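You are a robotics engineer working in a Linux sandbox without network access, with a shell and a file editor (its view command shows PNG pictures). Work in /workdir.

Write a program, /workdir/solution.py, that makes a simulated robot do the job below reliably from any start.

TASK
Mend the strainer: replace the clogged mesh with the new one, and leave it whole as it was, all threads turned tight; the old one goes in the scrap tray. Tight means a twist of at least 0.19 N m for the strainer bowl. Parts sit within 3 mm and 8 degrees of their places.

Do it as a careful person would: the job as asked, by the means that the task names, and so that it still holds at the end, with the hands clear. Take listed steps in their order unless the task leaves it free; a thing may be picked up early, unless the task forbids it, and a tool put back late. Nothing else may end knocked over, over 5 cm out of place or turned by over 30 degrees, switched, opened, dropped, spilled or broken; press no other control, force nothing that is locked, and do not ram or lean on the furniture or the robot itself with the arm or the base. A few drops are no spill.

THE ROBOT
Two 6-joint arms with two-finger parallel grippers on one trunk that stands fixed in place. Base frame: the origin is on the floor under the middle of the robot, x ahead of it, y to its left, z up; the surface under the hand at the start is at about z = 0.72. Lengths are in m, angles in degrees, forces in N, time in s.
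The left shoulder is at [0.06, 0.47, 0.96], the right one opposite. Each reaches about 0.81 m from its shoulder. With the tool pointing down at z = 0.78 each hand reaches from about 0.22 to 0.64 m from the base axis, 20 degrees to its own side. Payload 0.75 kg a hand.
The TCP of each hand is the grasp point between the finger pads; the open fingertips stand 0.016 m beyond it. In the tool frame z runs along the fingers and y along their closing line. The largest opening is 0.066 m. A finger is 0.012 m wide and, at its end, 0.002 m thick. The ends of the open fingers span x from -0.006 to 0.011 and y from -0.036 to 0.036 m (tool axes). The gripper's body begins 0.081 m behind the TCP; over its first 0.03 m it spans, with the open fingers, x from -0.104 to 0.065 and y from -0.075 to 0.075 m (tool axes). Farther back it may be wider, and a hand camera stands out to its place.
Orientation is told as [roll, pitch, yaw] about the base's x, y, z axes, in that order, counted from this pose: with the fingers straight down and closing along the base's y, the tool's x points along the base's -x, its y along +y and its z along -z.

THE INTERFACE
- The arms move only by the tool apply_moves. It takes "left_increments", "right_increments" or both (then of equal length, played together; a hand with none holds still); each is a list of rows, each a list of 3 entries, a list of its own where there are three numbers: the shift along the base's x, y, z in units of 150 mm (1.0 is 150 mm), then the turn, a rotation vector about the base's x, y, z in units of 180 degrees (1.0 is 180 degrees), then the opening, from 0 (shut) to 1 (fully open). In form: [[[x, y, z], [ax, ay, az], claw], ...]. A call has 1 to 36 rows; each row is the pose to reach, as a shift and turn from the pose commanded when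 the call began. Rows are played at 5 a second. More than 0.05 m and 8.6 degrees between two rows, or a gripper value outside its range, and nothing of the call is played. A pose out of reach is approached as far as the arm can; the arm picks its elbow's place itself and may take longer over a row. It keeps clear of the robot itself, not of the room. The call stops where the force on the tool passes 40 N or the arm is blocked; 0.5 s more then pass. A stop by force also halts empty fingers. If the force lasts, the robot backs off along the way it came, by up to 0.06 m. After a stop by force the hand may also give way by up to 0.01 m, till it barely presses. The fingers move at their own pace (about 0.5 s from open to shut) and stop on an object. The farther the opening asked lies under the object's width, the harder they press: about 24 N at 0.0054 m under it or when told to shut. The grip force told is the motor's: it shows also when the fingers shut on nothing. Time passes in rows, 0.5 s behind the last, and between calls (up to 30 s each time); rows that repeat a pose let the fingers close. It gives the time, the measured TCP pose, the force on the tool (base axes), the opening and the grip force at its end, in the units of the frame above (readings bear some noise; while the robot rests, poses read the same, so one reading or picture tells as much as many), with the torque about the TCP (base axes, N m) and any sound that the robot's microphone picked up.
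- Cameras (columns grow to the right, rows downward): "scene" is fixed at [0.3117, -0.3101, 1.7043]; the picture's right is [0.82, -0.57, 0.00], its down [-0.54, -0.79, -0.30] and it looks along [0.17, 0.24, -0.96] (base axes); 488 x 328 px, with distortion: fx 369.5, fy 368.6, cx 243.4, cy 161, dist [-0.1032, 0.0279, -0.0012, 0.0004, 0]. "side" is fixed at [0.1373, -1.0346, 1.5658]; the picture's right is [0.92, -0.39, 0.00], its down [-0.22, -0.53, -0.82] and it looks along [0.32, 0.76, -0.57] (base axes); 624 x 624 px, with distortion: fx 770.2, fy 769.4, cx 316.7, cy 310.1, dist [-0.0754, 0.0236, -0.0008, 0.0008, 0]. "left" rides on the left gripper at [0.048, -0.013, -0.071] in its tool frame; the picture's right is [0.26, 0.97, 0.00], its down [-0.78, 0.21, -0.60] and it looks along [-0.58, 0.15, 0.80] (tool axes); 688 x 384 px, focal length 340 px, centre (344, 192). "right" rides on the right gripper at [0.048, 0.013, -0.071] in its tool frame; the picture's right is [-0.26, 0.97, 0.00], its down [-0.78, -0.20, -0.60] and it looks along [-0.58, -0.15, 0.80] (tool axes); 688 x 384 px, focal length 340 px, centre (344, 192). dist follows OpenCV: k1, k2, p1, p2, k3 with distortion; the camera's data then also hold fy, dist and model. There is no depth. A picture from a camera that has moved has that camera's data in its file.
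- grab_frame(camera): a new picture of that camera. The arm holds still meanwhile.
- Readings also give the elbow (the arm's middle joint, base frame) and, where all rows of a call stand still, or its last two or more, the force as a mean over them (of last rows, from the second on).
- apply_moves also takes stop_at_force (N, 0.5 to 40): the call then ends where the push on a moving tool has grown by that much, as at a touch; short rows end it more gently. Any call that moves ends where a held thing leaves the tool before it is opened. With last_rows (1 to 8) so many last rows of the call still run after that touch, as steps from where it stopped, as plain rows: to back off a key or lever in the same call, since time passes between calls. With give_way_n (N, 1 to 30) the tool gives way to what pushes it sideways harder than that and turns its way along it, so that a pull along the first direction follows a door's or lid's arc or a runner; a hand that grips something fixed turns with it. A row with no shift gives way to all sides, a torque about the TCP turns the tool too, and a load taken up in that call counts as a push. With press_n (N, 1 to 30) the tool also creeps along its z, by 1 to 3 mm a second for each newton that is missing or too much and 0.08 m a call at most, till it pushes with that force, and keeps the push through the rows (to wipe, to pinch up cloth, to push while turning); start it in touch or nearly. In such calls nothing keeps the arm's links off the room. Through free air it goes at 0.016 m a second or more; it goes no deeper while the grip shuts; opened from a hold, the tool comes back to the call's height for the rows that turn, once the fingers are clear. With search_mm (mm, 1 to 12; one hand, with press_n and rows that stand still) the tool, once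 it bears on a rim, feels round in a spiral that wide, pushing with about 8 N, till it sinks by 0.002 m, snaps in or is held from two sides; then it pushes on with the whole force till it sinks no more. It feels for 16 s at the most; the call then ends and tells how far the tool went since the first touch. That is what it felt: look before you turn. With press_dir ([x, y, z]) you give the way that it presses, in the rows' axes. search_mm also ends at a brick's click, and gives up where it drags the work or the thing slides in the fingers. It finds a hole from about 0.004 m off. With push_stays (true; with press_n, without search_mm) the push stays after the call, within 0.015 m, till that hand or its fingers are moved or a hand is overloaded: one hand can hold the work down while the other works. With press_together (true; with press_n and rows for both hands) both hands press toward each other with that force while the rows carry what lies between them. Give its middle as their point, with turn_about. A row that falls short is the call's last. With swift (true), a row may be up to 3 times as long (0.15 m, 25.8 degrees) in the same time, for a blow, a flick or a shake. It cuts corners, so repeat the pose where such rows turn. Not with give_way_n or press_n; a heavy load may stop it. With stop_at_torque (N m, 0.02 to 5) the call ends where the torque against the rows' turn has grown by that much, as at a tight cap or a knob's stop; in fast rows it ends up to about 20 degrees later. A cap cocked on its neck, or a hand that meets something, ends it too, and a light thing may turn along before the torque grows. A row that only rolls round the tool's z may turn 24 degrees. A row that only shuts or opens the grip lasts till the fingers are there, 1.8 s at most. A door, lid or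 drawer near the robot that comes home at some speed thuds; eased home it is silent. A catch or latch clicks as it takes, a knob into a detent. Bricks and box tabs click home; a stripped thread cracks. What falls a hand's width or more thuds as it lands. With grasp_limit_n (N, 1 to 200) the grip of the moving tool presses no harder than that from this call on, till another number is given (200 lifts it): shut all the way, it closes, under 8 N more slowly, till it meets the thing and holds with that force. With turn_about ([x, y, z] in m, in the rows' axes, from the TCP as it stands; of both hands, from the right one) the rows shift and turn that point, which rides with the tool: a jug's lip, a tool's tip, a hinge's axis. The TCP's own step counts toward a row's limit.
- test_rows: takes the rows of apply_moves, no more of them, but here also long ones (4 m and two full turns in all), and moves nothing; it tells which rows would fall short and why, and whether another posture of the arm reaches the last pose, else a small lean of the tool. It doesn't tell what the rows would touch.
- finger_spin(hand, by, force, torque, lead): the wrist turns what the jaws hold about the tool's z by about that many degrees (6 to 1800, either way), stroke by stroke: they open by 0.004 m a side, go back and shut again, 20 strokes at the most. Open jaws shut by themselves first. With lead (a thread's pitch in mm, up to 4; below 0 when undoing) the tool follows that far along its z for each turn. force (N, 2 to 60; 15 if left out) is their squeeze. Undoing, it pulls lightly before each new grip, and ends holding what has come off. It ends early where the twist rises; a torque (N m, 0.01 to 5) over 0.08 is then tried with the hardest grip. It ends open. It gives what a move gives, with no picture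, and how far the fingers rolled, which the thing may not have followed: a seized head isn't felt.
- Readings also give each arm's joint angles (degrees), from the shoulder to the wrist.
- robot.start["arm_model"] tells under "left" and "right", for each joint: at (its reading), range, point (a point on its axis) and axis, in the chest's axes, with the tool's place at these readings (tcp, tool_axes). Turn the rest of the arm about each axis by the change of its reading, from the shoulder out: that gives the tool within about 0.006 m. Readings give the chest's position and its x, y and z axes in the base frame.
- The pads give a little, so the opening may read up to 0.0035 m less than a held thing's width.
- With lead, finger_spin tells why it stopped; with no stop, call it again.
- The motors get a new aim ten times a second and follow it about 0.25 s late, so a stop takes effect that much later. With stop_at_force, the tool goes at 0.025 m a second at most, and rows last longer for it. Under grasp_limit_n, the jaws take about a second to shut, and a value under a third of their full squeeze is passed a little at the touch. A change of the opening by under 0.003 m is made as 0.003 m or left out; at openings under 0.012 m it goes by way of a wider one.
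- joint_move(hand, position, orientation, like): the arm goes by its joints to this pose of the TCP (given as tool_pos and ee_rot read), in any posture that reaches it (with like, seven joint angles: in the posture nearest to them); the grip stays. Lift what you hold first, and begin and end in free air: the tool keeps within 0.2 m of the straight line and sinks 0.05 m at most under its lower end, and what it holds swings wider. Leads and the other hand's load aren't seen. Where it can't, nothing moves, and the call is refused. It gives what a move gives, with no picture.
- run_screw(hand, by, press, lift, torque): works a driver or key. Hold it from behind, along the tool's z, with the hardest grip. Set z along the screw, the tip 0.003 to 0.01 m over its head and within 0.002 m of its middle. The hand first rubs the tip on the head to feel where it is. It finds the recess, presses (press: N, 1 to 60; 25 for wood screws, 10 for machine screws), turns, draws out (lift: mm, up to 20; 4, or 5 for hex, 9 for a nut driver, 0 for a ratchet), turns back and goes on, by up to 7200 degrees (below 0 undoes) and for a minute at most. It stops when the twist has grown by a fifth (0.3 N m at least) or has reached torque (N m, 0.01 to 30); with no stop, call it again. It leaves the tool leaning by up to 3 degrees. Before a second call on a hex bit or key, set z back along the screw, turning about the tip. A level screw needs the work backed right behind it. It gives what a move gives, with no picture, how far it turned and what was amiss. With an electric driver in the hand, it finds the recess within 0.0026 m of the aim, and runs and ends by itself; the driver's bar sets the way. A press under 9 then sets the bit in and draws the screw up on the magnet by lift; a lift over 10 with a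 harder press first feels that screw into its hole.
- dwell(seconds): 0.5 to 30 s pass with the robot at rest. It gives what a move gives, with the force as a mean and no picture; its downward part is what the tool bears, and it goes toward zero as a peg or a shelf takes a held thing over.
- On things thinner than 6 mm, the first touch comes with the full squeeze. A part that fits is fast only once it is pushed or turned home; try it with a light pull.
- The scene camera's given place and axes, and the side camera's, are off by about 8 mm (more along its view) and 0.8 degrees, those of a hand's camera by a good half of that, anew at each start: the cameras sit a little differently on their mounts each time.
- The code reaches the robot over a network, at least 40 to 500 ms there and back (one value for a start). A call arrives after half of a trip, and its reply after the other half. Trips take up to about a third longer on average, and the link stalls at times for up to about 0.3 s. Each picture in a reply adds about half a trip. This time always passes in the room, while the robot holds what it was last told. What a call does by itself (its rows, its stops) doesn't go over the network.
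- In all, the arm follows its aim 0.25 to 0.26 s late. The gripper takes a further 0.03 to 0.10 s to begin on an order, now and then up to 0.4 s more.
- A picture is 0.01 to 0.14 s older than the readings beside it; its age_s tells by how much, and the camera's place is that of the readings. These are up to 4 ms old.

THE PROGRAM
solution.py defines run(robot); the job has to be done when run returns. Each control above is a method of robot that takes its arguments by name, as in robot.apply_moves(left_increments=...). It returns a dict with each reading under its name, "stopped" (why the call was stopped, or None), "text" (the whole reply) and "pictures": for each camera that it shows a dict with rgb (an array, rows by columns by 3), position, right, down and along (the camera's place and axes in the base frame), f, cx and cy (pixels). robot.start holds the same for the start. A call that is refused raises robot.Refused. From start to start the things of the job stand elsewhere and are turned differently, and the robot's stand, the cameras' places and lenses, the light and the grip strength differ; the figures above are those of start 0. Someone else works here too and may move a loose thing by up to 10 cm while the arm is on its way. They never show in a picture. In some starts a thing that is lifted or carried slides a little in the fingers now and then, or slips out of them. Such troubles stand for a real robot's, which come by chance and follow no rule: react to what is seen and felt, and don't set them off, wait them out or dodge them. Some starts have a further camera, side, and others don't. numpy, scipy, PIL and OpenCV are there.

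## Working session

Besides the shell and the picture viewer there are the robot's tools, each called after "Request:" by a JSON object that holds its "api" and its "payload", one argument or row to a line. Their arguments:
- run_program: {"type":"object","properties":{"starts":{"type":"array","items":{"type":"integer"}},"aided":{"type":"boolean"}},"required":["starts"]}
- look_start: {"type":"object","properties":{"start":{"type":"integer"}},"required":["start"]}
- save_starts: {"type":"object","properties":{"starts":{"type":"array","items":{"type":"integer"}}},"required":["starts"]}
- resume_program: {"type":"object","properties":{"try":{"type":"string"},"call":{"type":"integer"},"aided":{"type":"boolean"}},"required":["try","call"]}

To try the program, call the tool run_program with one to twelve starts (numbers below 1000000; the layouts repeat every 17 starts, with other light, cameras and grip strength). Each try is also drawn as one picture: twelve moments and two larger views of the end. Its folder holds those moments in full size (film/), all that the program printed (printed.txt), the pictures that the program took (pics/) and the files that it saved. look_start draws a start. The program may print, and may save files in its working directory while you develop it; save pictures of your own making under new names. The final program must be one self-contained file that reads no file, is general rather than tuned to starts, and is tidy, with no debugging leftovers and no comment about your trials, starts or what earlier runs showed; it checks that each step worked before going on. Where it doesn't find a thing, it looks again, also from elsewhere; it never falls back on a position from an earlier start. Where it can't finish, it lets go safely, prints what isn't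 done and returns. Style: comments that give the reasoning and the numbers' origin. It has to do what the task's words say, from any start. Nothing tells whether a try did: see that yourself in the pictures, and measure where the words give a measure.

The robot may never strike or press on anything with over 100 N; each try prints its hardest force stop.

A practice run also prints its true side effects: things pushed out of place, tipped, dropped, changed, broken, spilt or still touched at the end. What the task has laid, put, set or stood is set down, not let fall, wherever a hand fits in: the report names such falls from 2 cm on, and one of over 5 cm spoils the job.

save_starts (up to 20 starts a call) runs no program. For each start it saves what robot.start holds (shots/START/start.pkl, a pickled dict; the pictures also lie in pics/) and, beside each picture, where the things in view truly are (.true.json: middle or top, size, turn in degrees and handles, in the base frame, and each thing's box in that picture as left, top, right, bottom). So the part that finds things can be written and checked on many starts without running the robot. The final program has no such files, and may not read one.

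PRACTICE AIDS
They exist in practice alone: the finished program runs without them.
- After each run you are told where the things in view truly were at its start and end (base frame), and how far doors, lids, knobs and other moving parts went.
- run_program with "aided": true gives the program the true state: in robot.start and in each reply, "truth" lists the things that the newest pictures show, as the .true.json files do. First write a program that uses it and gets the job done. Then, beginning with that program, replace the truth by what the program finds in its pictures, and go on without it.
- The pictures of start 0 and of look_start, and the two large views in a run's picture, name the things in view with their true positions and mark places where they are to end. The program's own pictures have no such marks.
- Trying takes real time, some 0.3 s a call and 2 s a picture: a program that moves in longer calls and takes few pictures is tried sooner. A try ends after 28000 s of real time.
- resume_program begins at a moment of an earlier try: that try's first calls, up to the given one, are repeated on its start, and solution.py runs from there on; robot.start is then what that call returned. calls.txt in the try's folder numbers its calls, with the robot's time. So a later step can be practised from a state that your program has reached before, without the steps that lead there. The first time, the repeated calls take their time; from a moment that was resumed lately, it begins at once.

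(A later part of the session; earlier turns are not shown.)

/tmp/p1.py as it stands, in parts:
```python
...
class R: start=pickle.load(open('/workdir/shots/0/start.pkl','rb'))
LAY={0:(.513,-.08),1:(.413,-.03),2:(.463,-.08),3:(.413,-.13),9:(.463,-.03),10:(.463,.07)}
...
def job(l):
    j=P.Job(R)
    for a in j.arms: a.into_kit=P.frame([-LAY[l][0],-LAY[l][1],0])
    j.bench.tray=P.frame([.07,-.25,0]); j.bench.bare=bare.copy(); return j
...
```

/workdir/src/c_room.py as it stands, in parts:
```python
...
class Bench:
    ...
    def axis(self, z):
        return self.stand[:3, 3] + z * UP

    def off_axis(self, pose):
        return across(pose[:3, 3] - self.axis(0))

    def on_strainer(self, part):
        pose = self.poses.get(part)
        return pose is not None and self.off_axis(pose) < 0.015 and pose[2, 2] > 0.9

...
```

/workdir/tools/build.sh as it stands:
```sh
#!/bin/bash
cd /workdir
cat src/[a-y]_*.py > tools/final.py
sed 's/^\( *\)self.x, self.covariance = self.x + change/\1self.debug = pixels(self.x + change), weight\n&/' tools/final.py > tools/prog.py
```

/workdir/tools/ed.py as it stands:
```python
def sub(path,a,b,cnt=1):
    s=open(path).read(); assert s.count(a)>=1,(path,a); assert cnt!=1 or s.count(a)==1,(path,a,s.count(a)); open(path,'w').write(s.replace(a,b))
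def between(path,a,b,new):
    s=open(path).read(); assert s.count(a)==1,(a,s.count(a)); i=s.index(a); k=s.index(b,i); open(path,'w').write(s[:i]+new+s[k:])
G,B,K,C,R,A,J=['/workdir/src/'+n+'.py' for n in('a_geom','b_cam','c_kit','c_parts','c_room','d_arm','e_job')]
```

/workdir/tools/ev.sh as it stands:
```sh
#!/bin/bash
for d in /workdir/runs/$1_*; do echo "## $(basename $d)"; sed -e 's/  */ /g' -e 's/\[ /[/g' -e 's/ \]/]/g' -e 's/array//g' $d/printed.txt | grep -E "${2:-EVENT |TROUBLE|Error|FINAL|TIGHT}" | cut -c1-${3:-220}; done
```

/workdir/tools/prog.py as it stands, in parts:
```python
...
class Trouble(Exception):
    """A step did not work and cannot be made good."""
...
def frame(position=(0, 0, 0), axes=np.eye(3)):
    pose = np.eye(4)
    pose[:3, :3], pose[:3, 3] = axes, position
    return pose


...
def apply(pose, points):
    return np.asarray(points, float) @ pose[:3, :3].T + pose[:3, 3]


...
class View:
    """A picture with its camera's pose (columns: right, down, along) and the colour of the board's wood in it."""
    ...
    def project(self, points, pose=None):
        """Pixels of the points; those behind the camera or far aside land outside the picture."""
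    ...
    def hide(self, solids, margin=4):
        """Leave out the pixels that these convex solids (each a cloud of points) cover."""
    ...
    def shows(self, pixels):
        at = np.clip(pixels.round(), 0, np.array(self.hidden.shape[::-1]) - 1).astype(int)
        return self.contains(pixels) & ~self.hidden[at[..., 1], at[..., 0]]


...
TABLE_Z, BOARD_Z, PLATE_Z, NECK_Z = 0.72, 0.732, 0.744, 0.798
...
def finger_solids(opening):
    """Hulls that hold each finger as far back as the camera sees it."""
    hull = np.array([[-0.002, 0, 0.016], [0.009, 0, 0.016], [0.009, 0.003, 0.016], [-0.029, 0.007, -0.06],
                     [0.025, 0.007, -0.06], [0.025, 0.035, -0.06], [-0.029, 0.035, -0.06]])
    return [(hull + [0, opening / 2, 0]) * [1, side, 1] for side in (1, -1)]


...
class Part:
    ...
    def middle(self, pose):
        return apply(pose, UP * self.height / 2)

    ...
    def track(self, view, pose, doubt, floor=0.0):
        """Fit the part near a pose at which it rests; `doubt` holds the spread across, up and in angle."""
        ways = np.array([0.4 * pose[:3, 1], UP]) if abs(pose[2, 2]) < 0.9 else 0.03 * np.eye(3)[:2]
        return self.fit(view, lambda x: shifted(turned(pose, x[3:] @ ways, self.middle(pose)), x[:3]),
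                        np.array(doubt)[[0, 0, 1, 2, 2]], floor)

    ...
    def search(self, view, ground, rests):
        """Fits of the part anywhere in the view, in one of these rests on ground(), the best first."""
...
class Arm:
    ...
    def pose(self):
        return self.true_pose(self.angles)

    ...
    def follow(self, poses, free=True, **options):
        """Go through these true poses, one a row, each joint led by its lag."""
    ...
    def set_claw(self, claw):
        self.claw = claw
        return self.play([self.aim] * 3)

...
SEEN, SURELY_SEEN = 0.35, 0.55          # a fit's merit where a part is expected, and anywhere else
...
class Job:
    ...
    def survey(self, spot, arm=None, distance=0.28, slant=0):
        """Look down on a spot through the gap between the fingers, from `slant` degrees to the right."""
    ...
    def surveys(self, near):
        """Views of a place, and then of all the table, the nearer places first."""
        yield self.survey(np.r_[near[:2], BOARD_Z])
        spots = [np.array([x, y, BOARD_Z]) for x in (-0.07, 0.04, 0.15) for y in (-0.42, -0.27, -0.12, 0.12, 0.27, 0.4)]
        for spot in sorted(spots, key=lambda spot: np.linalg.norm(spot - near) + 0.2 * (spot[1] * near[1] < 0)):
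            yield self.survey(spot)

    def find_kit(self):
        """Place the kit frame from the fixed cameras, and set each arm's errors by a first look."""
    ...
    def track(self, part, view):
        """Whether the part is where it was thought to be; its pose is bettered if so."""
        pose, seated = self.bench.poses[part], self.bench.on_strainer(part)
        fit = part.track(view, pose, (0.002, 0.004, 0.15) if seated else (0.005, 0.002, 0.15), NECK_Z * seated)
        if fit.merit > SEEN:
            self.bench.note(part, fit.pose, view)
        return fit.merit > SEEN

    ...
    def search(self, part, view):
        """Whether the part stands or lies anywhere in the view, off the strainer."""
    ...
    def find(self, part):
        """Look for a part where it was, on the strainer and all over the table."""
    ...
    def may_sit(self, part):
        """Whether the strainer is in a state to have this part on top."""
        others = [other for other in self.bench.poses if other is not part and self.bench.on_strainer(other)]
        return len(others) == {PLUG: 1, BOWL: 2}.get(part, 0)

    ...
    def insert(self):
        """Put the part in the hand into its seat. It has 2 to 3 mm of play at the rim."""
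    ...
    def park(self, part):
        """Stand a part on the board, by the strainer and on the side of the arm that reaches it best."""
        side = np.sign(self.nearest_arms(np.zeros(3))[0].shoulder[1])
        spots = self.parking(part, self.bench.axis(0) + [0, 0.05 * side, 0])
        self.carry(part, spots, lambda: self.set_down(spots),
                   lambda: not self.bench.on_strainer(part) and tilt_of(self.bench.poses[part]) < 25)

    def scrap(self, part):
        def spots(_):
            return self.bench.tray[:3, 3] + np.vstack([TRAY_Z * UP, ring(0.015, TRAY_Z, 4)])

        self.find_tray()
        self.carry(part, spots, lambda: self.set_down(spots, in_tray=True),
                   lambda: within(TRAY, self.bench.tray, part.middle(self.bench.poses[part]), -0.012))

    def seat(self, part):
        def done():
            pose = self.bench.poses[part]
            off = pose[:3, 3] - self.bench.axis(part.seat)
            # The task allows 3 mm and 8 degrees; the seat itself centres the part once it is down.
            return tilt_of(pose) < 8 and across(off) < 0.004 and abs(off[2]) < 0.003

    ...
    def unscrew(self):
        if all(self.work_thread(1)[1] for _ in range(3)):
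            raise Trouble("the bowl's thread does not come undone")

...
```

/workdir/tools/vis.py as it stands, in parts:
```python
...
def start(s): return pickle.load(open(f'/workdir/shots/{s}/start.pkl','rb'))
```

View /workdir/view/m.png

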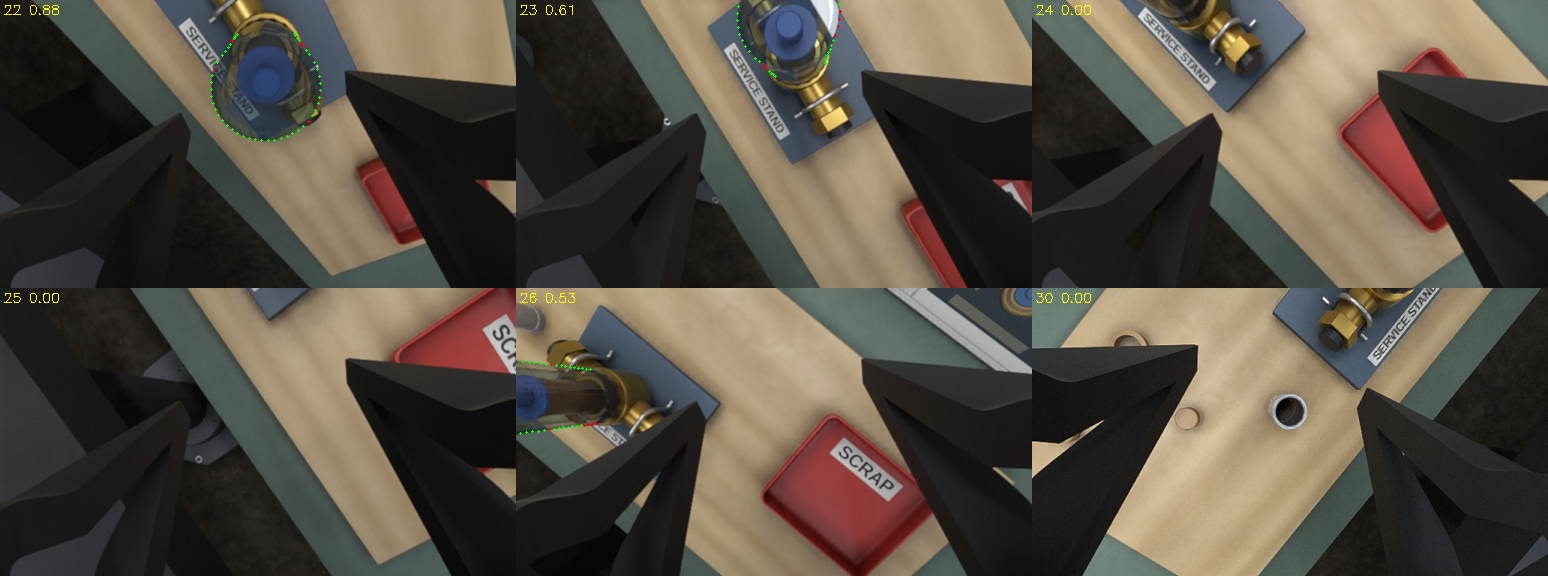

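```bash
cd /workdir; cat > /tmp/t6.py <<'EOF'
import sys; sys.path.insert(0,'/workdir/tools')
from ed import *
between(J,'    def find(self, part):','    def may_sit(self, part):','''    def find(self, part):
        """Look for a part on the strainer, where it was, and all over the table."""
        bench, known = self.bench, part in self.bench.poses
        if self.may_sit(part) and (not known or bench.on_strainer(part)):
            for slant in (0, 15):
                view = self.survey(bench.axis(part.seat + 0.7 * part.height), distance=0.18, slant=slant)
                if known and self.track(part, view):
                    return
                # It may have fallen back into its seat, and sit there askew.
                fit = part.track(view, frame(bench.axis(part.seat + 0.003)), (0.002, 0.005, 3), NECK_Z)
                if fit.merit > SURELY_SEEN:
                    bench.poses[part] = fit.pose
                    return
        for view in self.surveys(part.middle(bench.poses[part]) if known else self.last_seen):
            if known and self.track(part, view) or self.search(part, view):
                return
        raise Trouble(f"the {part.name} is nowhere to be seen")

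''')
EOF
python /tmp/t6.py; tools/build.sh; cat tools/x_drop.py; cat > /tmp/p2.py <<'EOF'
import sys; sys.path.insert(0,'/tmp')
from p1 import *
for l in LAY:
  for part in (P.BOWL,P.OLD_MESH,P.PLUG):
    out=[]
    for slant in (0,15,-15):
        j=job(l); j.use=lambda a:setattr(j,'arm',a); got=[]; j.travel=got.append
        class F: sound=False
        class W: fit=F
        j.look=lambda:W
        j.survey(j.bench.axis(part.seat+.7*part.height),distance=.18,slant=slant); a=j.arm
        v=P.View(R.start['pictures'][a.name],got[0]@a.mount); v.hide([P.apply(got[0],f) for f in P.finger_solids(.066)])
        c=P.apply(P.frame(P.UP*part.seat),part.cloud); c=c[c[:,2]>P.NECK_Z]
        out.append('%s z%.0f %s %.2f'%(a.name[0],got[0][2,3]*1e3,v.project(P.UP*(part.seat+part.height)).round(),v.shows(v.project(c)).mean()))
    print(l,part.name[:4],*out,sep=' | ')
EOF
python /tmp/p2.py
```

```text
# development only: injects drops and high grips to exercise the recovery paths
import sys,numpy as np, dev, prog as P
S={}
def setup(rb,pdrop,pslide,most):
    S.update(rng=np.random.default_rng(int(rb.start['pictures']['right']['rgb'].sum())+S.get('salt',0)),n=0)
    init=P.Job.__init__
    def I(j,r): init(j,r); S['job']=j
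    P.Job.__init__=I
    follow=P.Arm.follow
    def F(a,poses,**k):
        j=S['job']; who=sys._getframe(2).f_code.co_name
        if j.part and who in('take','bring') and S['n']<most and S['rng'].random()<pdrop and k.get('free',True):
            S['n']+=1; i=S['rng'].integers(len(poses))+1; follow(a,poses[:i],**k)
            print('INJECT drop',j.part.name,who,dev.f((a.pose@j.held)[:3,3])); a.set_claw(1.0); return a.set_claw(0.0)
        return follow(a,poses,**k)
    P.Arm.follow=F
    approach=P.Job.approach
    def A(j,part,grip,o):
        approach(j,part,grip,o)
        if part is not P.PLUG and S['n']<most and S['rng'].random()<pslide and P.tilt_of(j.bench.poses[part])<25:
            S['n']+=1; d=S['rng'].uniform(.012,.028); print('INJECT slide',part.name,'%.0f'%(d*1e3)); j.arm.settle(P.shifted(j.arm.pose,d*P.UP))
    P.Job.approach=A
def make(pdrop,pslide,most,salt=0):
    def main(rb): S['salt']=salt; setup(rb,pdrop,pslide,most); P.run(rb)
    return lambda robot: dev.run(robot,main)
0 | bowl | r z947 [375.  81.] 1.00 | r z944 [359.  80.] 1.00 | r z944 [391.  83.] 1.00
0 | clog | r z921 [376.  84.] 1.00 | r z918 [364.  83.] 1.00 | r z917 [387.  86.] 1.00
0 | plug | r z950 [377.  89.] 1.00 | r z947 [373.  88.] 1.00 | r z947 [381.  89.] 1.00
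1 | bowl | r z947 [375.  81.] 1.00 | r z944 [359.  80.] 1.00 | r z944 [391.  83.] 1.00
1 | clog | r z921 [376.  84.] 1.00 | r z918 [364.  83.] 1.00 | r z917 [387.  86.] 1.00
1 | plug | r z950 [377.  89.] 1.00 | r z947 [373.  88.] 1.00 | r z947 [381.  89.] 1.00
2 | bowl | r z947 [375.  81.] 1.00 | r z944 [359.  80.] 1.00 | r z944 [391.  83.] 1.00
2 | clog | r z921 [376.  84.] 1.00 | r z918 [364.  83.] 1.00 | r z917 [387.  86.] 1.00
2 | plug | r z950 [377.  89.] 1.00 | r z947 [373.  88.] 1.00 | r z947 [381.  89.] 1.00
3 | bowl | r z947 [375.  81.] 1.00 | r z944 [359.  80.] 1.00 | r z946 [390.  88.] 1.00
3 | clog | r z921 [376.  84.] 1.00 | r z918 [364.  83.] 1.00 | r z920 [386.  89.] 1.00
3 | plug | r z950 [377.  89.] 1.00 | r z947 [373.  88.] 1.00 | r z949 [380.  90.] 1.00
9 | bowl | r z947 [375.  81.] 1.00 | r z944 [359.  80.] 1.00 | r z944 [391.  83.] 1.00
9 | clog | r z921 [376.  84.] 1.00 | r z918 [364.  83.] 1.00 | r z917 [387.  86.] 1.00
9 | plug | r z950 [377.  89.] 1.00 | r z947 [373.  88.] 1.00 | r z947 [381.  89.] 1.00
10 | bowl | l z947 [315.  82.] 1.00 | l z944 [299.  84.] 1.00 | l z944 [330.  81.] 1.00
10 | clog | l z921 [314.  85.] 1.00 | l z918 [303.  86.] 1.00 | l z918 [325.  84.] 1.00
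10 | plug | l z950 [313.  89.] 1.00 | l z947 [309.  90.] 1.00 | l z947 [317.  89.] 1.00
```

```bash
cd /workdir; cat > tools/x_seat.py <<'EOF'
# development only: injects drops over the seat (lifting off, or just before going in)
import sys,numpy as np, dev, prog as P
def make(salt=0):
    def main(rb):
        rng=np.random.default_rng(int(rb.start['pictures']['right']['rgb'].sum())+salt); j=P.Job(rb); done=set(); follow=P.Arm.follow
        def F(a,poses,**k):
            who=sys._getframe(2).f_code.co_name
            if j.part and who in('take','insert') and k.get('free',True) and (who,j.part) not in done and j.bench.off_axis(a.pose@j.held)<.01:
                done.add((who,j.part))
                if rng.random()<.55:
                    i=rng.integers(len(poses))+1; follow(a,poses[:i],**k)
                    print('INJECT drop',j.part.name,who,dev.f((a.pose@j.held)[:3,3])); a.set_claw(1.0); return a.set_claw(0.0)
            return follow(a,poses,**k)
        P.Arm.follow=F
        try:
            j.find_kit(); j.unscrew(); j.park(P.BOWL); j.park(P.PLUG); j.scrap(P.OLD_MESH); j.seat(P.NEW_MESH); j.seat(P.PLUG); j.seat(P.BOWL); print('STEP DONE')
        except (P.Trouble,P.Mishap) as e: print('Giving up',e)
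    return lambda robot: dev.run(robot,main)
EOF
cat > solution.py <<'EOF'
import sys; sys.path.insert(0,'/workdir/tools')
import x_seat
run=x_seat.make()
EOF
```

```text
(no output)
```

Request:
{"api": "run_program", "payload": {
  "starts": [324,323,316,326,328,315,327,329],
  "aided": true
}}

```text
start 324: the program ran to its end; ended at 929 s after 320 calls; force stops 0; side effects: none; picture: runs/045_start324/film.png
truly, at the start (base frame, m): new mesh middle [0.405, 0.122, 0.765], turned -11.0 degrees; mesh plug middle [0.413, -0.03, 0.852], turned -90.0 degrees; strainer bowl middle [0.413, -0.03, 0.831], turned -90.0 degrees; clogged mesh middle [0.413, -0.03, 0.815], turned -90.0 degrees; scrap tray top [0.483, -0.28, 0.736], turned -90.0 degrees; strainer stand middle [0.413, -0.03, 0.765], turned -90.0 degrees; strainer kit board middle [0.453, -0.03, 0.732], turned -90.0 degrees; scrap tray middle [0.483, -0.28, 0.744], turned -90.0 degrees
truly, at the end (base frame, m): new mesh middle [0.413, -0.03, 0.815], turned -20.0 degrees; mesh plug middle [0.413, -0.031, 0.852], turned 39.0 degrees; strainer bowl middle [0.413, -0.03, 0.837], turned -26.0 degrees; clogged mesh middle [0.482, -0.277, 0.769], turned -117.0 degrees; strainer stand middle [0.413, -0.03, 0.765], turned -90.0 degrees; strainer kit board middle [0.453, -0.03, 0.732], turned -90.0 degrees; scrap tray middle [0.483, -0.28, 0.744], turned -90.0 degrees; blue thermometer middle [0.548, 0.474, 0.743], turned -90.0 degrees; red thermometer middle [0.548, 0.546, 0.743], turned -90.0 degrees; blue valve cap middle [0.533, 0.615, 0.735], turned -90.0 degrees; leaflet middle [0.764, -0.128, 0.853], turned -88.0 degrees; square parts block middle [0.579, 0.51, 0.733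], turned -90.0 degrees; air vent middle [0.61, 0.474, 0.762], turned -90.0 degrees; air vent middle [0.61, 0.546, 0.762], turned -90.0 degrees; blue valve cap middle [0.533, 0.68, 0.735], turned -90.0 degrees; blue valve cap middle [0.598, 0.615, 0.735], turned -90.0 degrees

start 323: the program ran to its end; ended at 995 s after 366 calls; force stops 0; side effects: none; picture: runs/045_start323/film.png
truly, at the start (base frame, m): new mesh middle [0.463, 0.127, 0.765], turned 153.0 degrees; mesh plug middle [0.513, -0.08, 0.852], turned -90.0 degrees; strainer bowl middle [0.513, -0.08, 0.831], turned -90.0 degrees; clogged mesh middle [0.513, -0.08, 0.815], turned -90.0 degrees; scrap tray top [0.583, -0.33, 0.736], turned -90.0 degrees; strainer stand middle [0.513, -0.08, 0.765], turned -90.0 degrees; strainer kit board middle [0.553, -0.08, 0.732], turned -90.0 degrees; scrap tray middle [0.583, -0.33, 0.744], turned -90.0 degrees
truly, at the end (base frame, m): new mesh middle [0.506, -0.087, 0.815], turned 152.0 degrees; mesh plug middle [0.506, -0.087, 0.852], turned 50.0 degrees; strainer bowl middle [0.506, -0.087, 0.837], turned 146.0 degrees; clogged mesh middle [0.584, -0.327, 0.769], turned -115.0 degrees; scrap tray top [0.584, -0.33, 0.736], turned -90.0 degrees; strainer stand middle [0.506, -0.087, 0.765], turned -90.0 degrees; strainer kit board middle [0.553, -0.08, 0.732], turned -90.0 degrees; scrap tray middle [0.584, -0.33, 0.744], turned -90.0 degrees; leaflet middle [0.861, -0.119, 0.853], turned -88.0 degrees; red thermometer middle [0.648, 0.496, 0.743], turned -90.0 degrees; blue valve cap middle [0.633, 0.565, 0.735], turned -90.0 degrees; blue thermometer middle [0.648, 0.424, 0.743], turned -90.0 degrees; blue valve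 cap middle [0.633, 0.63, 0.735], turned -90.0 degrees

start 316: the program ran to its end; ended at 977 s after 304 calls; force stops 0; side effects: none; picture: runs/045_start316/film.png
truly, at the start (base frame, m): new mesh middle [0.547, 0.312, 0.765], turned -143.0 degrees; mesh plug middle [0.463, 0.07, 0.852], turned -90.0 degrees; strainer bowl middle [0.463, 0.07, 0.831], turned -90.0 degrees; clogged mesh middle [0.463, 0.07, 0.815], turned -90.0 degrees; scrap tray top [0.533, -0.18, 0.736], turned -90.0 degrees; strainer stand middle [0.463, 0.07, 0.765], turned -90.0 degrees; strainer kit board middle [0.503, 0.07, 0.732], turned -90.0 degrees; scrap tray middle [0.533, -0.18, 0.744], turned -90.0 degrees
truly, at the end (base frame, m): new mesh middle [0.463, 0.071, 0.815], turned -170.0 degrees; mesh plug middle [0.463, 0.071, 0.852], turned -61.0 degrees; strainer bowl middle [0.463, 0.07, 0.837], turned -29.0 degrees; clogged mesh middle [0.534, -0.177, 0.769], turned -113.0 degrees; scrap tray top [0.533, -0.18, 0.736], turned -90.0 degrees; strainer stand middle [0.463, 0.07, 0.765], turned -90.0 degrees; strainer kit board middle [0.503, 0.07, 0.732], turned -90.0 degrees; scrap tray middle [0.533, -0.18, 0.744], turned -90.0 degrees; leaflet middle [0.82, 0.082, 0.853], turned -99.0 degrees

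start 326: the program ran to its end; ended at 788 s after 283 calls; force stops 0; side effects: none; picture: runs/045_start326/film.png
truly, at the start (base frame, m): new mesh middle [0.495, 0.131, 0.765], turned -26.0 degrees; mesh plug middle [0.413, -0.13, 0.852], turned -90.0 degrees; strainer bowl middle [0.413, -0.13, 0.831], turned -90.0 degrees; clogged mesh middle [0.413, -0.13, 0.815], turned -90.0 degrees; scrap tray top [0.483, -0.38, 0.736], turned -90.0 degrees; strainer stand middle [0.413, -0.13, 0.765], turned -90.0 degrees; strainer kit board middle [0.453, -0.13, 0.732], turned -90.0 degrees; blue thermometer middle [0.548, 0.374, 0.743], turned -90.0 degrees
truly, at the end (base frame, m): new mesh middle [0.412, -0.13, 0.815], turned -49.0 degrees; mesh plug middle [0.413, -0.13, 0.852], turned -89.0 degrees; strainer bowl middle [0.412, -0.131, 0.837], turned -32.0 degrees; clogged mesh middle [0.481, -0.382, 0.769], turned -123.0 degrees; scrap tray top [0.484, -0.38, 0.736], turned -90.0 degrees; strainer stand middle [0.412, -0.13, 0.765], turned -90.0 degrees; strainer kit board middle [0.453, -0.13, 0.732], turned -90.0 degrees; scrap tray middle [0.484, -0.38, 0.744], turned -90.0 degrees; blue valve cap middle [0.533, 0.515, 0.735], turned -90.0 degrees; red thermometer middle [0.548, 0.446, 0.743], turned -90.0 degrees; blue valve cap middle [0.533, 0.58, 0.735], turned -90.0 degrees; blue thermometer middle [0.548, 0.374, 0.743], turned -90.0 degrees; leaflet middle [0.765, -0.152, 0.853], turned -88.0 degrees; air vent middle [0.61, 0.446, 0.762], turned -90.0 degrees; square parts block middle [0.579, 0.41, 0.733], turned -90.0 degrees; blue valve cap middle [0.598, 0.515, 0.735], turned -90.0 degrees

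start 328: the program ran to its end; ended at 1194 s after 405 calls; force stops 0; side effects: none; picture: runs/045_start328/film.png
truly, at the start (base frame, m): new mesh middle [0.447, 0.204, 0.765], turned -56.0 degrees; mesh plug middle [0.463, -0.08, 0.852], turned -90.0 degrees; strainer bowl middle [0.463, -0.08, 0.831], turned -90.0 degrees; clogged mesh middle [0.463, -0.08, 0.815], turned -90.0 degrees; scrap tray top [0.533, -0.33, 0.736], turned -90.0 degrees; strainer stand middle [0.463, -0.08, 0.765], turned -90.0 degrees; strainer kit board middle [0.503, -0.08, 0.732], turned -90.0 degrees; scrap tray middle [0.533, -0.33, 0.744], turned -90.0 degrees
truly, at the end (base frame, m): new mesh middle [0.463, -0.079, 0.815], turned 159.0 degrees; mesh plug middle [0.463, -0.08, 0.852], turned -151.0 degrees; strainer bowl middle [0.463, -0.08, 0.837], turned -61.0 degrees; clogged mesh middle [0.533, -0.327, 0.769], turned -119.0 degrees; scrap tray top [0.533, -0.33, 0.736], turned -90.0 degrees; strainer stand middle [0.463, -0.08, 0.765], turned -90.0 degrees; strainer kit board middle [0.503, -0.08, 0.732], turned -90.0 degrees; scrap tray middle [0.533, -0.33, 0.744], turned -90.0 degrees; leaflet middle [0.816, -0.157, 0.853], turned -78.0 degrees; red thermometer middle [0.598, 0.496, 0.743], turned -90.0 degrees; blue valve cap middle [0.583, 0.565, 0.735], turned -90.0 degrees; blue thermometer middle [0.598, 0.424, 0.743], turned -90.0 degrees; blue valve cap middle [0.583, 0.63, 0.735], turned -90.0 degrees; square parts block middle [0.629, 0.46, 0.733], turned -90.0 degrees; air vent middle [0.66, 0.496, 0.762], turned -90.0 degrees; air vent middle [0.66, 0.424, 0.762], turned -90.0 degrees

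start 315: the program ran to its end; ended at 909 s after 328 calls; force stops 0; side effects: none; picture: runs/045_start315/film.png
truly, at the start (base frame, m): new mesh middle [0.449, 0.17, 0.765], turned 36.0 degrees; mesh plug middle [0.463, -0.03, 0.852], turned -90.0 degrees; strainer bowl middle [0.463, -0.03, 0.831], turned -90.0 degrees; clogged mesh middle [0.463, -0.03, 0.815], turned -90.0 degrees; scrap tray top [0.533, -0.28, 0.736], turned -90.0 degrees; strainer stand middle [0.463, -0.03, 0.765], turned -90.0 degrees; scrap tray middle [0.533, -0.28, 0.744], turned -90.0 degrees; strainer kit board middle [0.503, -0.03, 0.732], turned -90.0 degrees
truly, at the end (base frame, m): new mesh middle [0.462, -0.031, 0.815], turned 25.0 degrees; mesh plug middle [0.462, -0.031, 0.852], turned 169.0 degrees; strainer bowl middle [0.462, -0.03, 0.837], turned 150.0 degrees; clogged mesh middle [0.533, -0.277, 0.769], turned -118.0 degrees; scrap tray top [0.533, -0.28, 0.736], turned -90.0 degrees; strainer stand middle [0.462, -0.03, 0.765], turned -89.0 degrees; strainer kit board middle [0.503, -0.03, 0.732], turned -90.0 degrees; scrap tray middle [0.533, -0.28, 0.744], turned -90.0 degrees; leaflet middle [0.784, -0.019, 0.853], turned -89.0 degrees; blue thermometer middle [0.598, 0.474, 0.743], turned -90.0 degrees; red thermometer middle [0.598, 0.546, 0.743], turned -90.0 degrees; blue valve cap middle [0.583, 0.615, 0.735], turned -90.0 degrees; square parts block middle [0.629, 0.51, 0.733], turned -90.0 degrees; blue valve cap middle [0.583, 0.68, 0.735], turned -90.0 degrees; air vent middle [0.66, 0.474, 0.762], turned -90.0 degrees; air vent middle [0.66, 0.546, 0.762], turned -90.0 degrees

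start 327: the program ran to its end; ended at 851 s after 267 calls; force stops 0; side effects: none; picture: runs/045_start327/film.png
truly, at the start (base frame, m): new mesh middle [0.428, 0.204, 0.765], turned 177.0 degrees; mesh plug middle [0.413, -0.03, 0.852], turned -90.0 degrees; strainer bowl middle [0.413, -0.03, 0.831], turned -90.0 degrees; clogged mesh middle [0.413, -0.03, 0.815], turned -90.0 degrees; scrap tray top [0.483, -0.28, 0.736], turned -90.0 degrees; strainer stand middle [0.413, -0.03, 0.765], turned -90.0 degrees; scrap tray middle [0.483, -0.28, 0.744], turned -90.0 degrees; strainer kit board middle [0.453, -0.03, 0.732], turned -90.0 degrees
truly, at the end (base frame, m): new mesh middle [0.653, -0.091, 0.734], turned -6.0 degrees; mesh plug middle [0.48, -0.159, 0.744], turned -135.0 degrees; strainer bowl middle [0.415, -0.16, 0.776], turned -33.0 degrees; clogged mesh middle [0.481, -0.277, 0.769], turned -118.0 degrees; scrap tray top [0.483, -0.28, 0.736], turned -90.0 degrees; scrap tray middle [0.483, -0.28, 0.744], turned -90.0 degrees; blue thermometer middle [0.548, 0.474, 0.743], turned -90.0 degrees; red thermometer middle [0.548, 0.546, 0.743], turned -90.0 degrees; blue valve cap middle [0.533, 0.615, 0.735], turned -90.0 degrees; square parts block middle [0.579, 0.51, 0.733], turned -90.0 degrees; air vent middle [0.61, 0.474, 0.762], turned -90.0 degrees; air vent middle [0.61, 0.546, 0.762], turned -90.0 degrees; blue valve cap middle [0.533, 0.68, 0.735], turned -90.0 degrees; blue valve cap middle [0.598, 0.615, 0.735], turned -90.0 degrees; blue valve cap middle [0.598, 0.68, 0.735], turned -90.0 degrees

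start 329: the program ran to its end; ended at 770 s after 274 calls; force stops 0; side effects: none; picture: runs/045_start329/film.png
truly, at the start (base frame, m): new mesh middle [0.525, 0.216, 0.765], turned 73.0 degrees; mesh plug middle [0.463, -0.08, 0.852], turned -90.0 degrees; strainer bowl middle [0.463, -0.08, 0.831], turned -90.0 degrees; clogged mesh middle [0.463, -0.08, 0.815], turned -90.0 degrees; scrap tray top [0.533, -0.33, 0.736], turned -90.0 degrees; strainer stand middle [0.463, -0.08, 0.765], turned -90.0 degrees; strainer kit board middle [0.503, -0.08, 0.732], turned -90.0 degrees; scrap tray middle [0.533, -0.33, 0.744], turned -90.0 degrees
truly, at the end (base frame, m): new mesh middle [0.463, -0.08, 0.815], turned 49.0 degrees; mesh plug middle [0.463, -0.08, 0.852], turned 5.0 degrees; strainer bowl middle [0.463, -0.08, 0.837], turned -29.0 degrees; clogged mesh middle [0.533, -0.326, 0.769], turned -119.0 degrees; scrap tray top [0.533, -0.33, 0.736], turned -90.0 degrees; strainer stand middle [0.463, -0.08, 0.765], turned -90.0 degrees; strainer kit board middle [0.503, -0.08, 0.732], turned -90.0 degrees; scrap tray middle [0.533, -0.33, 0.744], turned -90.0 degrees; leaflet middle [0.79, -0.153, 0.853], turned -95.0 degrees; red thermometer middle [0.598, 0.496, 0.743], turned -90.0 degrees; blue valve cap middle [0.583, 0.565, 0.735], turned -90.0 degrees; blue thermometer middle [0.598, 0.424, 0.743], turned -90.0 degrees; blue valve cap middle [0.583, 0.63, 0.735], turned -90.0 degrees; square parts block middle [0.629, 0.46, 0.733], turned -90.0 degrees; air vent middle [0.66, 0.496, 0.762], turned -90.0 degrees; air vent middle [0.66, 0.424, 0.762], turned -90.0 degrees
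```

```bash
cd /workdir; tools/ev.sh 045 'INJECT|Trying|Giving|CRASH|STEP|FOUND|END' 130
```

```text
## 045_start315
 FOUND new mesh at [-13.6 199.7 763.8] tilt 0 err [0.4 -0.3 -1.2] truetilt 0
INJECT drop bowl take [0.6 -0.2 855.5]
Trying again: the bowl slipped out of the fingers.
INJECT drop clogged mesh take [-1.8 -0.4 801.6]
INJECT drop plug insert [-1.0 1.0 859.3]
Trying again: the plug slipped out of the fingers.
INJECT drop bowl insert [-2.4 0.6 849.6]
Trying again: the bowl slipped out of the fingers.
STEP DONE
END cpu 20 calls 328 views 68
## 045_start316
 FOUND new mesh at [83.8 241.7 764.6] tilt 0 err [-0.2 -0.3 -0.4] truetilt 0
INJECT drop bowl take [1.2 -3.8 856.5]
Trying again: the bowl slipped out of the fingers.
INJECT drop plug take [1.9 -3.4 864.0]
Trying again: the plug slipped out of the fingers.
INJECT drop clogged mesh take [1.3 2.0 803.0]
INJECT drop new mesh insert [-1.5 -0.1 810.5]
INJECT drop plug insert [-1.2 -0.1 850.6]
Trying again: the plug slipped out of the fingers.
INJECT drop bowl insert [-1.6 -2.9 799.8]
STEP DONE
END cpu 23 calls 304 views 65
## 045_start323
 FOUND new mesh at [-50.0 206.4 763.8] tilt 0 err [-0.0 -0.6 -1.2] truetilt 0
INJECT drop bowl take [-1.0 -1.7 855.4]
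Trying again: the bowl slipped out of the fingers.
INJECT drop plug take [-3.9 -5.3 863.9]
Trying again: the plug slipped out of the fingers.
INJECT drop clogged mesh take [-6.5 -6.7 800.3]
INJECT drop plug insert [-6.7 -9.4 856.2]
Trying again: the plug slipped out of the fingers.
STEP DONE
END cpu 16 calls 366 views 78
## 045_start324
 FOUND new mesh at [-8.0 151.5 764.2] tilt 0 err [-0.0 -0.5 -0.8] truetilt 0
INJECT drop bowl take [-1.8 0.2 856.8]
Trying again: the bowl slipped out of the fingers.
INJECT drop new mesh insert [-0.7 -0.8 806.8]
Trying again: the new mesh hangs askew over the strainer.
INJECT drop plug insert [-0.3 1.2 854.2]
Trying again: the plug slipped out of the fingers.
STEP DONE
END cpu 32 calls 320 views 69
## 045_start326
 FOUND new mesh at [82.0 260.7 764.8] tilt 0 err [0.0 -0.3 -0.2] truetilt 0
INJECT drop bowl take [-2.0 1.7 856.9]
Trying again: the bowl slipped out of the fingers.
INJECT drop clogged mesh take [-1.4 -1.2 799.3]
INJECT drop new mesh insert [-0.3 -2.0 808.5]
Trying again: the new mesh hangs askew over the strainer.
INJECT drop plug insert [-0.5 -1.1 859.0]
Trying again: the plug slipped out of the fingers.
STEP DONE
END cpu 17 calls 283 views 67
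## 045_start327
 FOUND new mesh at [15.1 233.8 764.3] tilt 0 err [0.1 -0.2 -0.7] truetilt 0
INJECT drop bowl take [-0.9 1.5 836.4]
Trying again: the bowl slipped out of the fingers.
INJECT drop plug take [-2.2 0.1 869.1]
Trying again: the plug slipped out of the fingers.
INJECT drop clogged mesh take [-1.6 1.9 813.6]
INJECT drop new mesh insert [-2.4 1.5 798.7]
Trying again: the new mesh slipped out of the fingers.
Giving up the new mesh is nowhere to be seen
END cpu 57 calls 267 views 63
## 045_start328
 FOUND new mesh at [-15.8 283.9 763.6] tilt 0 err [0.2 -0.1 -1.4] truetilt 0
INJECT drop bowl take [-1.6 1.2 856.0]
Trying again: the bowl slipped out of the fingers.
INJECT drop plug take [-1.1 -2.2 862.2]
Trying again: the plug slipped out of the fingers.
INJECT drop clogged mesh take [-1.5 0.8 801.4]
INJECT drop new mesh insert [-2.5 4.4 797.9]
Trying again: the new mesh slipped out of the fingers.
 FOUND new mesh at [61.7 -109.7 746.9] tilt 91 err [0.7 0.3 0.9] truetilt 90
INJECT drop plug insert [-1.0 0.3 864.4]
Trying again: the plug slipped out of the fingers.
INJECT drop bowl insert [-0.4 0.9 832.0]
STEP DONE
END cpu 43 calls 405 views 91
## 045_start329
 FOUND new mesh at [61.3 295.8 763.6] tilt 0 err [-0.7 -0.2 -1.4] truetilt 0
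INJECT drop bowl take [-1.0 -0.7 853.2]
Trying again: the bowl slipped out of the fingers.
INJECT drop plug insert [-1.8 -1.1 859.0]
Trying again: the plug slipped out of the fingers.
INJECT drop bowl insert [0.5 1.6 879.6]
Trying again: the bowl slipped out of the fingers.
STEP DONE
END cpu 15 calls 274 views 59
```

```bash
cd /workdir; cp tools/final.py solution.py; cp -r src old/src_ctx9b
```

```text
(no output)
```

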